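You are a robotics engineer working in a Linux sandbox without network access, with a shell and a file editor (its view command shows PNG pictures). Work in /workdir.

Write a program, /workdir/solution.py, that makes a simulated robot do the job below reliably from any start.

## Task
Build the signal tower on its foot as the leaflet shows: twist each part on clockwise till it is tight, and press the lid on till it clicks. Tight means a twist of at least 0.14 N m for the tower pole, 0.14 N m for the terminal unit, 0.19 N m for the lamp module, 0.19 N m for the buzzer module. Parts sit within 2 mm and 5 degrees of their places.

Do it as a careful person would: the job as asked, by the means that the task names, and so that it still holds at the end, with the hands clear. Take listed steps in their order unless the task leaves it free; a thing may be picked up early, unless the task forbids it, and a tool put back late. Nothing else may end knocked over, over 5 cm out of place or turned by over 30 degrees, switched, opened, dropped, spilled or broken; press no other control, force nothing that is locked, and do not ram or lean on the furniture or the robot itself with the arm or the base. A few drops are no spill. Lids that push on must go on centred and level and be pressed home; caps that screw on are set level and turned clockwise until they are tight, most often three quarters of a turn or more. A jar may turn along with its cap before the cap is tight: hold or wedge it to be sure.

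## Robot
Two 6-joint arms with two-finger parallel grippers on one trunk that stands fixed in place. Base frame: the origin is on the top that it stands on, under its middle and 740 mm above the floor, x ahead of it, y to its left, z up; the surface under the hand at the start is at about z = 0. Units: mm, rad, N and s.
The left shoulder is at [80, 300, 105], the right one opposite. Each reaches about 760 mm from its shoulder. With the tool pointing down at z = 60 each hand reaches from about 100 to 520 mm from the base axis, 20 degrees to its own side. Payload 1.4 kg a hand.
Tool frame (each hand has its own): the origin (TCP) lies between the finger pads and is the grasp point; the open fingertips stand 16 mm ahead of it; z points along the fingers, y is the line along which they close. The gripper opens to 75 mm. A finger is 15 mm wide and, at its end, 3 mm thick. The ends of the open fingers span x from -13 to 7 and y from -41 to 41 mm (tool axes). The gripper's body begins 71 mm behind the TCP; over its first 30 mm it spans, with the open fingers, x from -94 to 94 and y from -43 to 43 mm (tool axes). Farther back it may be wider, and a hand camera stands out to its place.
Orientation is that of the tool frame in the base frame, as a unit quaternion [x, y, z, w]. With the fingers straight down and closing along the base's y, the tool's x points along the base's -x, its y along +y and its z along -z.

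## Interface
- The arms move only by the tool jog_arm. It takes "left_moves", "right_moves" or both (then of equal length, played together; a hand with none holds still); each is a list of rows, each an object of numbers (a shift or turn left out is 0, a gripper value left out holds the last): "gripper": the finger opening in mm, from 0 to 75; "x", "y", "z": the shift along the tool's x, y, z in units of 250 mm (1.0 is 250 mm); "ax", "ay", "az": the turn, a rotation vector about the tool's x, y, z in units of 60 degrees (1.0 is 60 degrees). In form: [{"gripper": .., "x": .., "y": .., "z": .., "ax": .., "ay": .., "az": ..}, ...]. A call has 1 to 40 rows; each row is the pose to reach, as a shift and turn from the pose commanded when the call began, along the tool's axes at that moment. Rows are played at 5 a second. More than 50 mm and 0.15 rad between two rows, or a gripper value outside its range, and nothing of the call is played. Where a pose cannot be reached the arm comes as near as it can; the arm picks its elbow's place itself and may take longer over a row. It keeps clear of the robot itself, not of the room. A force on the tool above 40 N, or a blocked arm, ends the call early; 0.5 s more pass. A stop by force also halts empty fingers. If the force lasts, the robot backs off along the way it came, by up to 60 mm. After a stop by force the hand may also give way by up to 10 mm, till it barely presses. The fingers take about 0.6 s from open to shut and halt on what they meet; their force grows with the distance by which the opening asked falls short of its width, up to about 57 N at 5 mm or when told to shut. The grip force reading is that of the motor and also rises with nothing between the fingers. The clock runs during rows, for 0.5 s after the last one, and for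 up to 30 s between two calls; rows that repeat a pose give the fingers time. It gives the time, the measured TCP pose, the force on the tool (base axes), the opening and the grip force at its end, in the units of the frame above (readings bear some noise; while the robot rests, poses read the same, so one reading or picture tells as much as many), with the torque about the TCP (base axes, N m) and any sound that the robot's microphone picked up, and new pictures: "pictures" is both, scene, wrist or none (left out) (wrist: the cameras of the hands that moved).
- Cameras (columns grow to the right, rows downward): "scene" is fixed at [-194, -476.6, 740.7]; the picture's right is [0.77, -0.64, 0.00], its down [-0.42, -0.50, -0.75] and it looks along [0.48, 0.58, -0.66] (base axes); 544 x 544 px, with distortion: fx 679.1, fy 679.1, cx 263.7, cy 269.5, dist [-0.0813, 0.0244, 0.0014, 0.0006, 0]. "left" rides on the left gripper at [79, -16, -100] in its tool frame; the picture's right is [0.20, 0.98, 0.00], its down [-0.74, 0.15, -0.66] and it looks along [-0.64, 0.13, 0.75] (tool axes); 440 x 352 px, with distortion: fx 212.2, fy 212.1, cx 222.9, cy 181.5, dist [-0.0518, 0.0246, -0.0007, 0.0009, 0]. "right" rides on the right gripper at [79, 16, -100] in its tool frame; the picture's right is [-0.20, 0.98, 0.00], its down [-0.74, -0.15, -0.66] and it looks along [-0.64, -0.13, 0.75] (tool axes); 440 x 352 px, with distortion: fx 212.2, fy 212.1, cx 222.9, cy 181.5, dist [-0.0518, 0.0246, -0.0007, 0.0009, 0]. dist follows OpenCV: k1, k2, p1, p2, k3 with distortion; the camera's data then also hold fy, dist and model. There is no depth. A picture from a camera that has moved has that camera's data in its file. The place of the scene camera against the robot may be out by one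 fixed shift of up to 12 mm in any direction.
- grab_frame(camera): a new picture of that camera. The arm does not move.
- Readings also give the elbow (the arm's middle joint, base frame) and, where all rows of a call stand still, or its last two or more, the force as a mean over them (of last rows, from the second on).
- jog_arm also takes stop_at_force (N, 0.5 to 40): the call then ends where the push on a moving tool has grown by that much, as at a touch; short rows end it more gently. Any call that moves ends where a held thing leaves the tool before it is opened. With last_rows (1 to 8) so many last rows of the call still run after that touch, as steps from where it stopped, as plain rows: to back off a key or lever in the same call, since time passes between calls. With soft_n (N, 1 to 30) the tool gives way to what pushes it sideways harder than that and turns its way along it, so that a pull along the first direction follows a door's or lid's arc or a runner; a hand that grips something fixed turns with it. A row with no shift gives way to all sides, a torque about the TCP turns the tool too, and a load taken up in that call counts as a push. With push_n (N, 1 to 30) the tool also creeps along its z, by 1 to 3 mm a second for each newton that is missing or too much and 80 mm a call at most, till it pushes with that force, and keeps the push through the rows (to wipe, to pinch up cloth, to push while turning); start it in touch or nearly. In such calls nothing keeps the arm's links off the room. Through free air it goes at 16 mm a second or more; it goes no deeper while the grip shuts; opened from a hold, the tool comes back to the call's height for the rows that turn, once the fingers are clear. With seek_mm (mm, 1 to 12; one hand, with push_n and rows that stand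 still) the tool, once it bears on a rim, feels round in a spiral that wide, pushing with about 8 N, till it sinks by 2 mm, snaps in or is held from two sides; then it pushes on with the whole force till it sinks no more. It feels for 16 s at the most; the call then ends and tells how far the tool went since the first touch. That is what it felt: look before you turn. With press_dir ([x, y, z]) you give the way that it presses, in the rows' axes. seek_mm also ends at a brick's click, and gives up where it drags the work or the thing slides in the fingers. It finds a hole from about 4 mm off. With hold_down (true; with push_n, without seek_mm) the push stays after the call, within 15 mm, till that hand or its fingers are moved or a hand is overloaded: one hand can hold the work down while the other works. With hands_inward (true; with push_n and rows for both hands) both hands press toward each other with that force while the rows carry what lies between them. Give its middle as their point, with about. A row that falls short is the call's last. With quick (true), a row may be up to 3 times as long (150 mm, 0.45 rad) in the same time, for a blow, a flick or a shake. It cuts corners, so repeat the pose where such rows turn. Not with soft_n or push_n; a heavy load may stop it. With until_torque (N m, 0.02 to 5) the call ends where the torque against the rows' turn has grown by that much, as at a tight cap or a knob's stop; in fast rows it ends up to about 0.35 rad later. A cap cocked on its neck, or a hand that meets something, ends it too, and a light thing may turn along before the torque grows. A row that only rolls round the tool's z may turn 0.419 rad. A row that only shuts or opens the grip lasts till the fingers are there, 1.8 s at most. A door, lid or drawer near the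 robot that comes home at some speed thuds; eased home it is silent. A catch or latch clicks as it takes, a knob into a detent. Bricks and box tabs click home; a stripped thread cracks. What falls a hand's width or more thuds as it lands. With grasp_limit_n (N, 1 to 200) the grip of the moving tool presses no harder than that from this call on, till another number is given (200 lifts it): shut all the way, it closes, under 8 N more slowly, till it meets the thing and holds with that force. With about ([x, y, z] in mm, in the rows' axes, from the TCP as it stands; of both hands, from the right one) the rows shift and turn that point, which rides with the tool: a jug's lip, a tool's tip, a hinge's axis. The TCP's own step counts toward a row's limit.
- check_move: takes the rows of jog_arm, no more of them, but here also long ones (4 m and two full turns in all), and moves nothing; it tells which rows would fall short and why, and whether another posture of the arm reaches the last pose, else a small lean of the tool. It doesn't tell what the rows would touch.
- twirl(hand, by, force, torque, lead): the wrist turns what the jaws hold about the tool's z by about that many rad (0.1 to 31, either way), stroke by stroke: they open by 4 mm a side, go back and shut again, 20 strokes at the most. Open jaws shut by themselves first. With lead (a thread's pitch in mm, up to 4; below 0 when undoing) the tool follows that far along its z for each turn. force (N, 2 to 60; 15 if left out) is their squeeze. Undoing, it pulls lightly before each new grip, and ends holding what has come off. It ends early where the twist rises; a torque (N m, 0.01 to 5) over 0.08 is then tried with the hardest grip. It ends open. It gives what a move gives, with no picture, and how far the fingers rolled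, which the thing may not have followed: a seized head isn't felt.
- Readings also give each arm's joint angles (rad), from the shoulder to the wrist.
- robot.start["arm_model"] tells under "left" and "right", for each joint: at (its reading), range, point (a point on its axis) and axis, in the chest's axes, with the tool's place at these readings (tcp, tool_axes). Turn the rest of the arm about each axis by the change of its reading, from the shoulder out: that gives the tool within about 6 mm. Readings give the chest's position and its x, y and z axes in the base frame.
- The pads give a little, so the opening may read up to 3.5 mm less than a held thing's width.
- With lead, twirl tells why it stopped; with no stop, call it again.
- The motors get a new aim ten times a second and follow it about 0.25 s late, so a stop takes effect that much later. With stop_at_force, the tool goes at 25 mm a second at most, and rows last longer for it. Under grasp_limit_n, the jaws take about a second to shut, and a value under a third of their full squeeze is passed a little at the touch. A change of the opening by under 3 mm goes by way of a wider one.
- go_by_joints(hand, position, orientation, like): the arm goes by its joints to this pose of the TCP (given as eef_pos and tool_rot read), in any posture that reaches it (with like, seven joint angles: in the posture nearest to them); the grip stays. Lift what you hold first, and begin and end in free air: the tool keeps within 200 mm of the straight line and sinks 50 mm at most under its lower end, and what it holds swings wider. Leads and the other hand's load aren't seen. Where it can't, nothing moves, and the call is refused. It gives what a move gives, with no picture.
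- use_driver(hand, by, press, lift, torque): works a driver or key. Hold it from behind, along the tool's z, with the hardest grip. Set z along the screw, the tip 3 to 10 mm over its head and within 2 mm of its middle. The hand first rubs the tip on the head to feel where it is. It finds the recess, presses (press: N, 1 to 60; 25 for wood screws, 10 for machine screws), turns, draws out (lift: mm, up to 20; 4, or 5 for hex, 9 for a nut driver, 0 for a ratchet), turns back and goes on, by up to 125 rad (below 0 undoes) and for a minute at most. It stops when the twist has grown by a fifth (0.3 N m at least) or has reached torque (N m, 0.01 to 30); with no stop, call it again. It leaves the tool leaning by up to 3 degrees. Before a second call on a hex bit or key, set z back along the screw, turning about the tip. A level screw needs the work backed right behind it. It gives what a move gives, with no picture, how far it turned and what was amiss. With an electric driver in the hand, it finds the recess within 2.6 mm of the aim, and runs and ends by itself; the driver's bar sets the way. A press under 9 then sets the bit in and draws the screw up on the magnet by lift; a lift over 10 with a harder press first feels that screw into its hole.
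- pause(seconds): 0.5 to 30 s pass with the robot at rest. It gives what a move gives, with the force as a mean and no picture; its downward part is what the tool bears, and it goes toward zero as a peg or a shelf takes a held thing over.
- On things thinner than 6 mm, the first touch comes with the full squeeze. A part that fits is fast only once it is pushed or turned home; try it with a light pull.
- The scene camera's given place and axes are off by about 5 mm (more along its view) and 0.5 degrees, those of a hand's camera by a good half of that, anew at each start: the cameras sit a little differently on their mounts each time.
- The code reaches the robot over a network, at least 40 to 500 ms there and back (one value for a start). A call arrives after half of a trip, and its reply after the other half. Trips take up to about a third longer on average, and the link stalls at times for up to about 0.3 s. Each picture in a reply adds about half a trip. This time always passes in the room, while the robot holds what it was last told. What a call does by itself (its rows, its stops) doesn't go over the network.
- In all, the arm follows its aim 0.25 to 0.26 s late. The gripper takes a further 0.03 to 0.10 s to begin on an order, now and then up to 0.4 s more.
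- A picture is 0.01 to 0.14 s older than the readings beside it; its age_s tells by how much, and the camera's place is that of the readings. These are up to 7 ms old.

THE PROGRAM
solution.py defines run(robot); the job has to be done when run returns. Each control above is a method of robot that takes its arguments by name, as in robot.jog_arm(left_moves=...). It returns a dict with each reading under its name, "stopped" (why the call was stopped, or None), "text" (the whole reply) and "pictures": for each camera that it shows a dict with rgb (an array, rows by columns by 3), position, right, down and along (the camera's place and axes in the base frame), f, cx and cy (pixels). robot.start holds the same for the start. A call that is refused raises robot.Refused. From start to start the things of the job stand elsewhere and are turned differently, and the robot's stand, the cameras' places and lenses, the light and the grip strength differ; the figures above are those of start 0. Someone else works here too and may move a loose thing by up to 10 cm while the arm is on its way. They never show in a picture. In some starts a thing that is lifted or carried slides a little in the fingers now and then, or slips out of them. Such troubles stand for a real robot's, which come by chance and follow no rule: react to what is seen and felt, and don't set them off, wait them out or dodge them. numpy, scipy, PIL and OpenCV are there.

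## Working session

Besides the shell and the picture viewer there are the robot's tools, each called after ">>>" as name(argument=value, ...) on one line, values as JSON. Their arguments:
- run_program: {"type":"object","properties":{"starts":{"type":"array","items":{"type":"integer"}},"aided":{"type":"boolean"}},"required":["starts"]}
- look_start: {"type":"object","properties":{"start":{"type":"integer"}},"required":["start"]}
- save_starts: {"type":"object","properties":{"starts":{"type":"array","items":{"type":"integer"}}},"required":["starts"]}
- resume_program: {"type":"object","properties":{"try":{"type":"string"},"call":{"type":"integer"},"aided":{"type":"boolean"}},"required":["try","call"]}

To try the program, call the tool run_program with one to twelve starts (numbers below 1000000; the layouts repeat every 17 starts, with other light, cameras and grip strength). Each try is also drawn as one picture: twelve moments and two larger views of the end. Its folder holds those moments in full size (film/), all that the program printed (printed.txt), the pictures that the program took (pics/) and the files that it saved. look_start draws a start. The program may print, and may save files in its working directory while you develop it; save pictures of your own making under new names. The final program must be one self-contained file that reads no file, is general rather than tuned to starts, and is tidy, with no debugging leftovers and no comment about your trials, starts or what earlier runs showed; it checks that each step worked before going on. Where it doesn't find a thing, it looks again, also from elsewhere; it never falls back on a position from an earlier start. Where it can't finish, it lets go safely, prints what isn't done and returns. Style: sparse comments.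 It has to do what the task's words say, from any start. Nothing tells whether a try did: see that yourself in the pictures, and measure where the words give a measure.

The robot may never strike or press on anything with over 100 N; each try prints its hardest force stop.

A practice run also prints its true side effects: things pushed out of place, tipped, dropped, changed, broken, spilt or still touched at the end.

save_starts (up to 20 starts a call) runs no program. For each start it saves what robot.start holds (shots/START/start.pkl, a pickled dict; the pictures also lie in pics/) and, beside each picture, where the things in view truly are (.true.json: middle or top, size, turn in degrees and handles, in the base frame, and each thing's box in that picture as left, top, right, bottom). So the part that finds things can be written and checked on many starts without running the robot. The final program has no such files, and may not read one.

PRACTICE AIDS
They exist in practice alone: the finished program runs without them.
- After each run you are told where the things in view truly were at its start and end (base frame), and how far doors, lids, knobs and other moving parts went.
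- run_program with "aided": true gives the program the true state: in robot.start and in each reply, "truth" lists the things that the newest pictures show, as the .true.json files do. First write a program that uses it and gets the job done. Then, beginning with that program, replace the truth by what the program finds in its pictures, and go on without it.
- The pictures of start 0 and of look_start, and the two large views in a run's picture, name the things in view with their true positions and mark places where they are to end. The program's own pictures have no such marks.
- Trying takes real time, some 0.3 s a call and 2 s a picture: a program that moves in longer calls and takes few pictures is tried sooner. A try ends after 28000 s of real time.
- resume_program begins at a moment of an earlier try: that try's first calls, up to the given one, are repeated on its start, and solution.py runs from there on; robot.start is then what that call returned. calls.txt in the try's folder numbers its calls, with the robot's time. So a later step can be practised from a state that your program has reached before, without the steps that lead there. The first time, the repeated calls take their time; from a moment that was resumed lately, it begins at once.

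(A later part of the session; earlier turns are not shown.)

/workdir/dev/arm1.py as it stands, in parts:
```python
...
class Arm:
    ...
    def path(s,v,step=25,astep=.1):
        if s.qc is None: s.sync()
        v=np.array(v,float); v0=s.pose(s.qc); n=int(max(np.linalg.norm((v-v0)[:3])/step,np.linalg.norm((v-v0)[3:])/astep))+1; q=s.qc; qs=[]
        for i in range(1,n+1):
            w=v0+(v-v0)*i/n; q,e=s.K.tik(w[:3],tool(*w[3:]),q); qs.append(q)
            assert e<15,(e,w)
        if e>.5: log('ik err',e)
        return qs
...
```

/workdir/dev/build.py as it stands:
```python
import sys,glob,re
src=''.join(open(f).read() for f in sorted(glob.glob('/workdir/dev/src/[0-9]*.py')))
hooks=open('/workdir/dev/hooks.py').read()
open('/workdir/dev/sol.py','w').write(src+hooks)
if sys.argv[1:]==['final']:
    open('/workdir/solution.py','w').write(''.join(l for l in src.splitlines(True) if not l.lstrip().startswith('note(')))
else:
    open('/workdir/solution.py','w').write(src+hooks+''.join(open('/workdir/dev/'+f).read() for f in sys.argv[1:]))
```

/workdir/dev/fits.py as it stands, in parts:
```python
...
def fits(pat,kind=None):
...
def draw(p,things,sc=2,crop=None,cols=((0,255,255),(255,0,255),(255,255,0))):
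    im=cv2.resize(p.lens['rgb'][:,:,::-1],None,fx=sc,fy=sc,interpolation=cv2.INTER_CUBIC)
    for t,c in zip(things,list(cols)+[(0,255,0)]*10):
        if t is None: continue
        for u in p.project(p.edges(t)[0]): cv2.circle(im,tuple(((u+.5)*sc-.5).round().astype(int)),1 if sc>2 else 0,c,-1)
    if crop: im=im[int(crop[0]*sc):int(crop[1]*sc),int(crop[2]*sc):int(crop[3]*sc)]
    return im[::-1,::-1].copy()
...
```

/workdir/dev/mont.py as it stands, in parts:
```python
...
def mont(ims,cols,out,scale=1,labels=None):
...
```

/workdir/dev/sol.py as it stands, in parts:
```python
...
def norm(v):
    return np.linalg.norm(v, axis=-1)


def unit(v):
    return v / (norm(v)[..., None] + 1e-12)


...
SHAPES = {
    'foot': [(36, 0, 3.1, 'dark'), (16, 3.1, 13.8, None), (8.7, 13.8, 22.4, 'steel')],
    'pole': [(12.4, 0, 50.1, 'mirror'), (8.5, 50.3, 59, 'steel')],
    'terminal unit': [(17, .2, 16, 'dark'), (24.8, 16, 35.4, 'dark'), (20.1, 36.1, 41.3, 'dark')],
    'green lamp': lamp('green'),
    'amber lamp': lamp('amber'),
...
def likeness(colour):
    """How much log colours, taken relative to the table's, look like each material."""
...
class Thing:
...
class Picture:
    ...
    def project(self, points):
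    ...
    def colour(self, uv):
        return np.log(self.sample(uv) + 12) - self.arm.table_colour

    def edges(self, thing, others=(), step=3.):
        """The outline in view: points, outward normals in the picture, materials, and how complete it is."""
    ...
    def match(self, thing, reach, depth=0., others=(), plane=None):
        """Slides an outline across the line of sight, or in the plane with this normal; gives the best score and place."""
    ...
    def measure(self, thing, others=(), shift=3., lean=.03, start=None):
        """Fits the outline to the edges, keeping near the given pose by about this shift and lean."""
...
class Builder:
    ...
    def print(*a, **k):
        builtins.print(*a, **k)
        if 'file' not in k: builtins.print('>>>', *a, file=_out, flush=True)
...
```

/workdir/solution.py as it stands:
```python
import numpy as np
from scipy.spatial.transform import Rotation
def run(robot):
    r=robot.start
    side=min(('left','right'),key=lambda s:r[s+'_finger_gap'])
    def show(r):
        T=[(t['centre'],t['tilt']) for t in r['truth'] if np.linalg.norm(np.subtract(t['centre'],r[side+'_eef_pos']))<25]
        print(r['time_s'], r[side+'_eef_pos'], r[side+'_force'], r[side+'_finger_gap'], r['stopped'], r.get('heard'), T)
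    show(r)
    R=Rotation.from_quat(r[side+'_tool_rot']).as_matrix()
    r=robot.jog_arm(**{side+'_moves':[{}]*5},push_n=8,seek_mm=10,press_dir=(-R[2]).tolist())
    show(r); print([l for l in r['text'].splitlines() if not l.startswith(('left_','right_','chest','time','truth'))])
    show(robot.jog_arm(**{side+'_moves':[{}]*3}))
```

>>> resume_program(try="030_start13", call=133, aided=true)

```text
start 13: the program ran to its end; ended at 321 s after 2 calls; force stops 0; side effects: tw terminal is still touched; picture: runs/033_start13/film.png
truly, at the start (base frame, mm): tower pole middle [256.0, -258.0, 30.0], turned 128.0 degrees; terminal unit middle [393.0, 217.0, 21.0], turned 178.0 degrees; lamp module middle [381.0, 127.0, 21.0], turned 115.0 degrees; lamp module middle [127.0, 171.0, 21.0], turned 93.0 degrees; lamp module middle [278.0, -73.0, 21.0], turned 179.0 degrees; buzzer module middle [276.0, 176.0, 21.0], turned -126.0 degrees; tower lid middle [405.0, -157.0, 8.0], turned 73.0 degrees; small maze ring middle [456.0, -411.0, 9.0], turned -30.0 degrees; ring binder middle [530.0, 520.0, 159.0], turned -90.0 degrees; clear cover middle [295.0, -530.0, 22.0], turned -70.0 degrees; cover rest middle [295.0, -530.0, 6.0], turned -90.0 degrees; brass nut middle [445.0, -550.0, 8.0], turned -90.0 degrees; leaflet middle [564.0, 7.0, 133.0], turned -88.0 degrees
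truly, at the end (base frame, mm): tower pole middle [300.0, 20.0, 44.0], turned -45.0 degrees; terminal unit middle [296.0, 21.0, 95.0], turned -100.0 degrees; lamp module middle [381.0, 127.0, 21.0], turned 115.0 degrees; lamp module middle [127.0, 171.0, 21.0], turned 93.0 degrees; lamp module middle [278.0, -73.0, 21.0], turned 179.0 degrees; buzzer module middle [276.0, 176.0, 21.0], turned -126.0 degrees; tower lid middle [405.0, -157.0, 8.0], turned 73.0 degrees; leaflet middle [564.0, 7.0, 133.0], turned -88.0 degrees; ring binder middle [530.0, 520.0, 159.0], turned -90.0 degrees
302.9 [291.8, 32.3, 105.4] [4.1, 0.6, 7.9] 48.8 None None [([296.0, 22.0, 94.0], 1)]
319.9 [289.4, 30.5, 105.8] [4.5, 1.1, 9.6] 48.8 None None [([296.0, 21.0, 95.0], 6)]
["right joints allow a turn about the tool's z of: [3.84, -0.349]", 'the right tool went since the first touch: [-0.5, -1.2, 0.6]']
321.1 [289.3, 30.5, 105.8] [3.9, 1.3, 9.6] 48.8 None None [([296.0, 21.0, 95.0], 6)]
```

>>> resume_program(try="030_start16", call=337, aided=true)

```text
start 16: the program ran to its end; ended at 753 s after 2 calls; force stops 0; side effects: tw buzzer is still touched; picture: runs/034_start16/film.png
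truly, at the start (base frame, mm): tower pole middle [309.0, 271.0, 30.0], turned -173.0 degrees; terminal unit middle [404.0, 271.0, 21.0], turned 64.0 degrees; lamp module middle [208.0, -62.0, 21.0], turned 54.0 degrees; lamp module middle [169.0, 83.0, 21.0], turned -54.0 degrees; lamp module middle [265.0, -182.0, 21.0], turned -160.0 degrees; buzzer module middle [382.0, 13.0, 21.0], turned -17.0 degrees; tower lid middle [306.0, -26.0, 8.0], turned -171.0 degrees; small maze ring middle [456.0, -311.0, 9.0], turned -30.0 degrees; leaflet middle [578.0, 209.0, 133.0], turned -91.0 degrees; brass nut middle [445.0, -450.0, 8.0], turned -90.0 degrees; clear cover middle [295.0, -430.0, 22.0], turned -70.0 degrees; cover rest middle [295.0, -430.0, 6.0], turned -90.0 degrees; ring binder middle [530.0, 620.0, 159.0], turned -90.0 degrees; leaflet middle [591.0, -680.0, 133.0], turned -90.0 degrees
truly, at the end (base frame, mm): tower pole middle [300.0, 120.0, 44.0], turned -84.0 degrees; terminal unit middle [300.0, 120.0, 85.0], turned 113.0 degrees; lamp module middle [300.0, 120.0, 122.0], turned 22.0 degrees; lamp module middle [300.0, 120.0, 158.0], turned -98.0 degrees; lamp module middle [299.0, 119.0, 194.0], turned -162.0 degrees; buzzer module middle [286.0, 116.0, 233.0], turned -8.0 degrees; tower lid middle [306.0, -26.0, 8.0], turned -171.0 degrees; clear cover middle [295.0, -430.0, 22.0], turned -70.0 degrees; cover rest middle [295.0, -430.0, 6.0], turned -90.0 degrees; brass nut middle [445.0, -450.0, 8.0], turned -90.0 degrees; leaflet middle [578.0, 209.0, 133.0], turned -91.0 degrees
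734.3 [301.0, 123.7, 228.4] [1.0, -1.4, 6.7] 47.5 None None [([289.0, 119.0, 236.0], 0)]
751.5 [297.8, 121.5, 225.6] [6.2, 4.8, 10.1] 47.5 None None [([287.0, 116.0, 233.0], 11)]
["left joints allow a turn about the tool's z of: [3.491, -0.873]", 'the left tool went since the first touch: [-1.8, -1.8, -0.9]']
752.7 [296.6, 121.1, 225.5] [5.7, 4.5, 10.7] 47.5 None None [([286.0, 116.0, 233.0], 11)]
```

```bash
cd /workdir && python3 dev/build.py && cat > dev/t7.py <<'E'
import sys,re,collections; sys.path.insert(0,'/workdir/dev')
from fits import *
np.set_printoptions(precision=1,suppress=True)
rows=collections.defaultdict(list)
for d in sorted(sum([glob.glob('/workdir/runs/'+p) for p in sys.argv[1:]],[])):
    run=d.split('/')[-1]; off={}
    for l in open(d+'/notes.txt'):
        m=re.match(r'\[(\d+)\] offset \[([^\]]*)\].*true \[([^\]]*)\].*tilt (\d+)',l)
        if m and int(m.group(4))<20: off[int(m.group(1))]=(np.array(m.group(2).split(),float),np.array(m.group(3).split(','),float))
    F=[f for f in fits(run,'look')]
    tw=[t['centre'] for f in F if f['name']!='pole' for t in f['TT'] if t['name']=='tower pole']
    if not tw: continue
    tw=np.array(tw[-1][:2]); per=collections.defaultdict(list)
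    for f in F:
        if f['n'] in off and off[f['n']][0][2]<18:
            o,t=off[f['n']]; u=unit((f['known']['foot'].origin-f['p'].eye)[:2]); e=t[:2]-tw-o[:2]
            per[f['name']].append([e@u,e@[-u[1],u[0]]])
    for n,v in per.items(): rows[n].append((*np.median(v[:6],0),len(v)))
for n,v in rows.items():
    v=np.array(v); print(n.ljust(14),'u',v[:,0],'\n'+' '*14,'v',v[:,1],'\n'+' '*14,'n',v[:,2].astype(int))
E
python3 dev/t7.py '028*' '030*'
```

```text
pole           u [-0.5 -0.3  0.  -1.  -0.3 -1.6 -0.8 -0.9 -1.  -1.6 -0.6 -0.2 -0.  -1.6 -0.3] 
               v [-0.3  0.4  0.1 -0.3  0.1 -0.2 -0.4 -0.4 -0.1  0.  -0.3 -0.   0.2 -0.2  0.1] 
               n [2 2 2 2 2 2 2 2 2 2 2 2 4 4 2]
terminal unit  u [-0.4  1.4  0.1  1.3  1.   1.2  3.2  2.2  2.8  2.4  1.1  1.5  2. ] 
               v [-0.3  0.2  0.3 -0.  -0.4  0.5 -0.4  0.3 -0.2  0.1  0.1 -0.3 -0. ] 
               n [ 2  5  2  2  3  2 20  2 20  9  3  3  2]
green lamp     u [-0.4 -1.9 -1.6 -0.6 -1.1 -1.8 -2.3 -1.7 -1.3 -0.7 -1.2 -0.1 -0.5] 
               v [ 0.2 -0.3 -0.1  0.1 -0.1 -0.2 -0.4 -0.4  0.  -0.1 -0.2 -0.3  0.1] 
               n [ 4  2  2  4  2  5  3 14  2  2  2  2  2]
amber lamp     u [-0.2 -1.4 -0.1 -0.2 -0.4 -0.2 -0.6 -0.2 -0.8 -0.9 -0.1  0.6] 
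               v [-0.3 -0.2 -0.3 -0.  -0.1  0.1 -0.2 -0.2 -0.1 -0.1 -0.3 -0.2] 
               n [3 2 2 2 2 4 2 2 4 3 3 3]
red lamp       u [-0.7 -2.2 -0.8 -1.8 -1.1 -1.1 -1.8 -1.  -1.1 -1.8  0.2] 
               v [-0.3 -0.4  0.6 -0.2  0.1 -0.4 -0.3  0.   0.1 -0.  -0.3] 
               n [2 2 2 2 2 2 2 3 2 2 2]
buzzer         u [-21.4   1.3  -1.1   1.3   1.7   1.4   0.4   0.3 -10.8   1.6] 
               v [ 1.7 -0.  -0.8  0.7  0.9  0.1 -0.1  0.1  1.5  0.4] 
               n [ 2  6  2  2  2  2  3  3 14  3]
lid            u [-0.8  0.2 -0.4  0.2 -0.1 -1.   1.1  1.5] 
               v [-0.6  0.   0.2  0.   0.4  0.1  0.1  0.1] 
               n [2 3 2 5 6 3 4 4]
```

```bash
cd /workdir && cat > dev/t8.py <<'E'
import sys; sys.path.insert(0,'/workdir/dev')
from fits import *
ims=[];lab=[]
for run,n in (('030_start15',127),('030_start12',None),('030_start11','pole'),('028_start3',318)):
    F=[f for f in fits(run,'follow') if f['n']==n or (n is None and f['name']=='terminal unit') or f['name']==n]; f=F[-2 if len(F)>2 else -1]; p=f['p']
    p.lens=dict(p.lens,rgb=(255*(p.lens['rgb']/255.)**.6).astype(np.uint8))
    t=f['after']
    u=p.project((t.origin+t.axis*12)[None])[0]
    ims.append(draw(p,[t,None,f['known']['foot']],6,(u[1]-55,u[1]+65,u[0]-60,u[0]+60))); lab.append(f'{run[9:]} {f["n"]}')
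mont(ims,2,'/workdir/dev/v.png',1,lab)
E
rm -f dev/v.png; python3 dev/t8.py
```

```text
(no output)
```

View /workdir/dev/v.png

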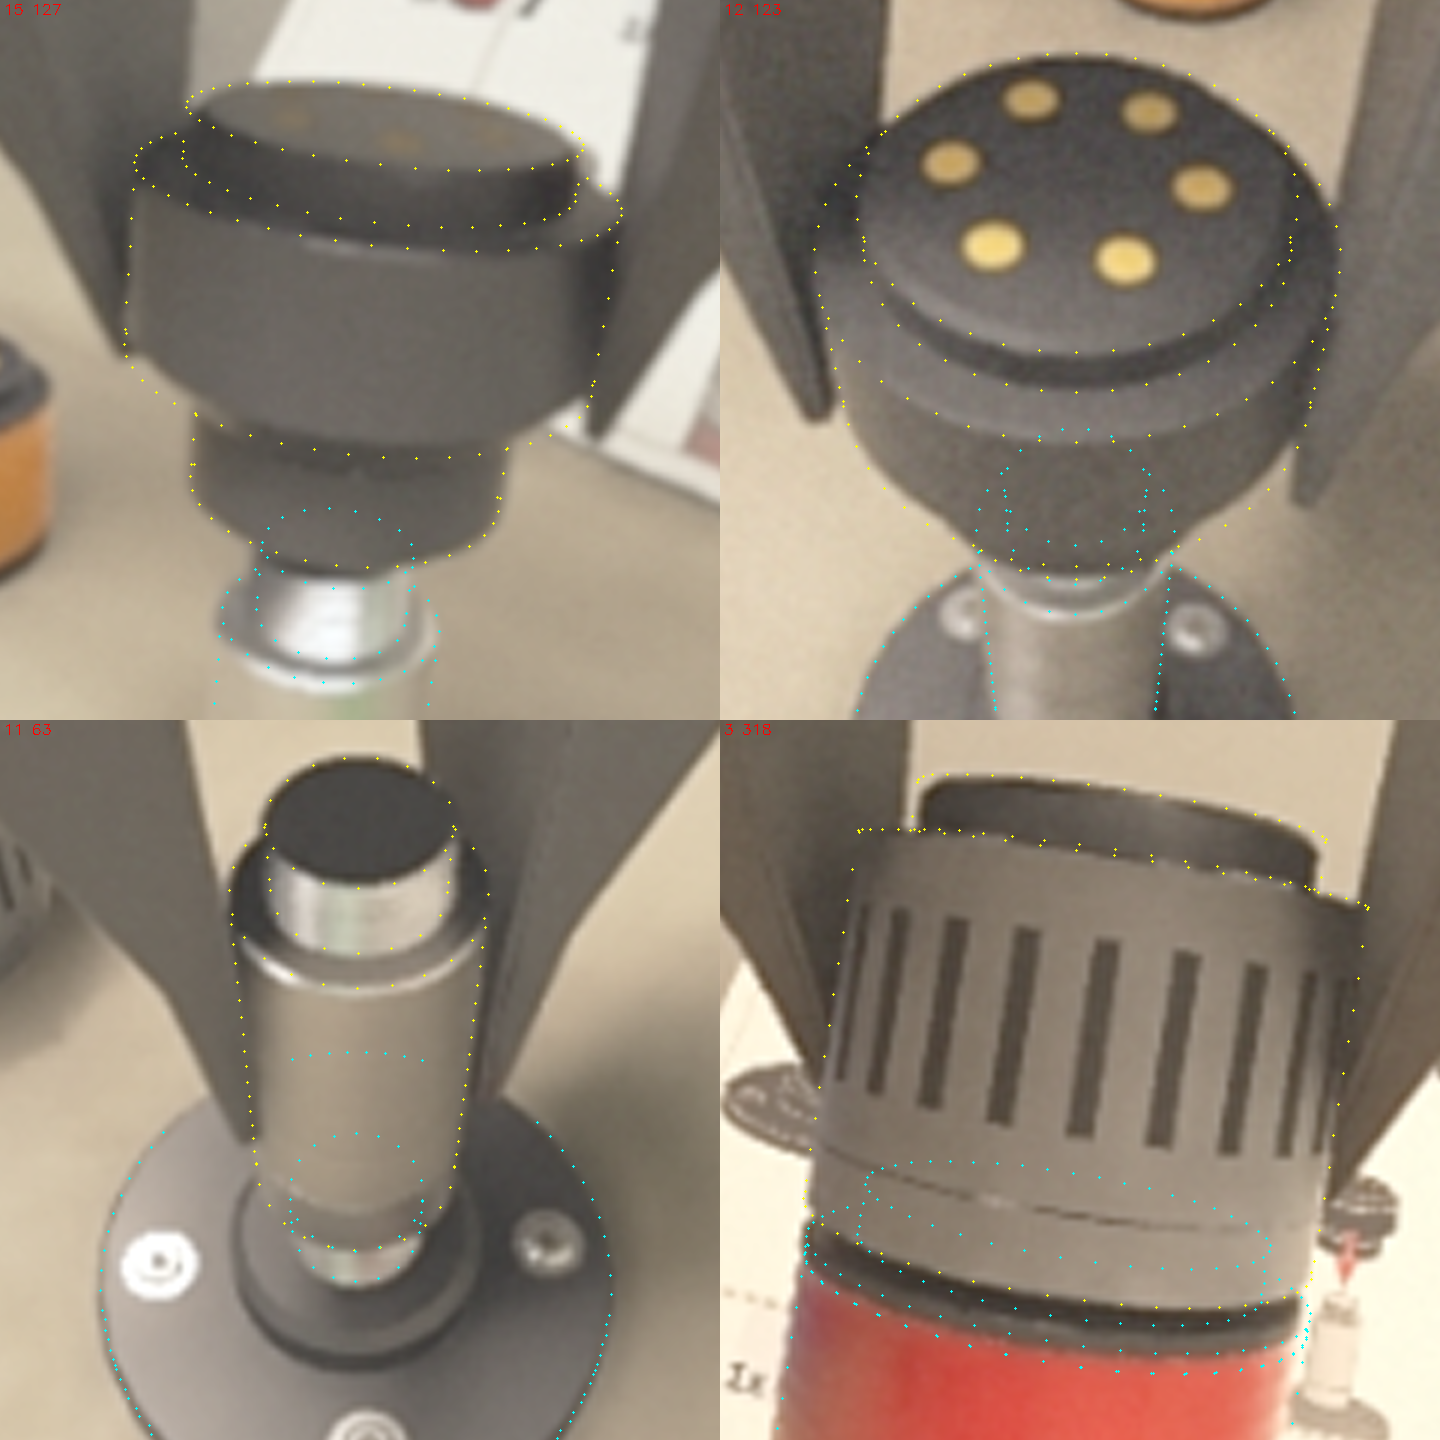

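```bash
cd /workdir && cat > dev/t9.py <<'E'
import sys,re,collections; sys.path.insert(0,'/workdir/dev')
from fits import *
np.set_printoptions(precision=2,suppress=True)
def lamp2(c): return [(24.8,.3,5.5,'dark'),(24.7,5.5,33.5,c),(24.7,33.5,35.2,'dark'),(19.9,35.9,40.7,'dark')]
NEW={'terminal unit':[(17.2,0,16.6,'dark'),(25,16.6,35.6,'dark'),(20.2,36.1,41.5,'dark')],'pole':[(12.3,.2,50,'mirror'),(8.45,50.3,58.9,'steel')],
 'green lamp':lamp2('green'),'amber lamp':lamp2('amber'),'red lamp':lamp2('red')}
out=collections.defaultdict(list); seen=set()
for f in fits('030*','follow'):
    n=f['name']
    if n not in NEW or f['after'].origin[2]<20 or (f['run'],n) in seen: continue
    seen.add((f['run'],n)); p=f['p']; t=f['after']; r=[]
    for S in (t.shape,NEW[n]):
        a=Thing(S,t.origin,t.axis)
        for _ in range(2): a=p.measure(a,(),3,.02).fitted
        r.append(a.origin)
    out[n].append((r[1]-r[0])[:2]@unit((t.origin-p.eye)[:2]))
for n,v in out.items(): print(n,np.mean(v).round(2),np.array(v))
def contrast(s): return norm(s)+1.5*norm(np.diff(s,axis=-1))
def mk(k):
    def response(self,uv,normal,material):
        deep,inner,outer,far=(self.colour(uv+d*normal) for d in (-3,-1.2,1.2,3))
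        c=contrast(inner-outer-.4*(deep-far))
        if k: c=np.minimum(c,k*contrast(deep-far))
        fits=np.maximum(*(likeness(x)[...,np.arange(len(material)),material] for x in (inner,deep)))
        return c**2/(c**2+.03)*fits
    return response
res=collections.defaultdict(list); seen=collections.Counter()
for f in fits('0[23][08]*','look'):
    n=f['name']; p=f['p']
    if n not in f['known'] or n in('green lamp','amber lamp') or 'tilt 0' not in f['truth']: continue
    t=f['known'][n]
    if norm(t.middle-p.eye)>200: continue
    seen[f['run'],n]+=1
    if seen[f['run'],n]==1: first=t
    if seen[f['run'],n]>2: continue
    t=Thing(SHAPES[n],first.origin); others=[x for m,x in f['known'].items() if m!=n]
    pts,nrm,mat,share=p.edges(t,others,5.)
    if share<.45: continue
    g=np.arange(-16,16.1,1.); sh=np.stack(np.meshgrid(g,g,[0]),-1).reshape(-1,3); row=[]
    for k in (0,1.,.6):
        s=mk(k)(p,p.project(pts+sh[:,None]),nrm,mat).mean(1); near=norm(sh)<4.5
        c=sh[near][s[near].argmax()]
        row+=[s[near].max(),s[near].max()/s[norm(sh-c)>5].max()]
    res[n].append(row)
for n,v in res.items():
    v=np.array(v); print(n,len(v),'score med',np.median(v[:,::2],0),'min',v[:,::2].min(0),'ratio med',np.median(v[:,1::2],0),'low',np.sort(v[:,1::2],0)[:4].T.round(2).tolist())
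E
python3 dev/t9.py
```

```text
pole -0.53 [-0.63 -0.5  -0.56 -0.46 -0.55 -0.55 -0.52 -0.45 -0.62 -0.45 -0.48]
terminal unit 1.08 [1.15 0.71 0.83 1.37 1.45 1.35 0.88 0.9  1.04 1.14]
green lamp -0.3 [-0.29 -0.37 -0.31 -0.38 -0.09 -0.28 -0.14 -0.31 -0.46 -0.38]
amber lamp -0.29 [-0.34 -0.26 -0.16 -0.42 -0.25 -0.22 -0.19 -0.46 -0.3 ]
red lamp -0.18 [-0.31 -0.23  0.1  -0.32 -0.26 -0.09 -0.22 -0.12]
pole 30 score med [0.46 0.43 0.39] min [0.21 0.2  0.19] ratio med [1.41 1.42 1.42] low [[1.159999966621399, 1.2100000381469727, 1.2200000286102295, 1.2799999713897705], [1.159999966621399, 1.2100000381469727, 1.2899999618530273, 1.309999942779541], [1.1299999952316284, 1.2100000381469727, 1.2599999904632568, 1.2899999618530273]]
terminal unit 30 score med [0.65 0.62 0.57] min [0.46 0.45 0.43] ratio med [1.45 1.43 1.41] low [[1.0199999809265137, 1.159999966621399, 1.1799999475479126, 1.2000000476837158], [1.0499999523162842, 1.1100000143051147, 1.1799999475479126, 1.190000057220459], [1.059999942779541, 1.100000023841858, 1.1699999570846558, 1.1699999570846558]]
red lamp 24 score med [0.65 0.65 0.65] min [0.46 0.46 0.46] ratio med [1.54 1.53 1.55] low [[0.9900000095367432, 1.0399999618530273, 1.059999942779541, 1.0700000524520874], [0.9900000095367432, 1.0399999618530273, 1.059999942779541, 1.0700000524520874], [1.0, 1.059999942779541, 1.0700000524520874, 1.0800000429153442]]
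buzzer 22 score med [0.5  0.47 0.45] min [0.3  0.3  0.29] ratio med [1.09 1.09 1.09] low [[1.0, 1.0099999904632568, 1.0099999904632568, 1.0199999809265137], [0.9900000095367432, 1.0099999904632568, 1.0199999809265137, 1.0199999809265137], [0.9900000095367432, 1.0, 1.0299999713897705, 1.0299999713897705]]
lid 16 score med [0.63 0.63 0.63] min [0.48 0.48 0.47] ratio med [1.74 1.78 1.8 ] low [[1.1299999952316284, 1.159999966621399, 1.1799999475479126, 1.190000057220459], [1.1100000143051147, 1.1699999570846558, 1.1799999475479126, 1.2000000476837158], [1.1100000143051147, 1.1799999475479126, 1.190000057220459, 1.2000000476837158]]
```

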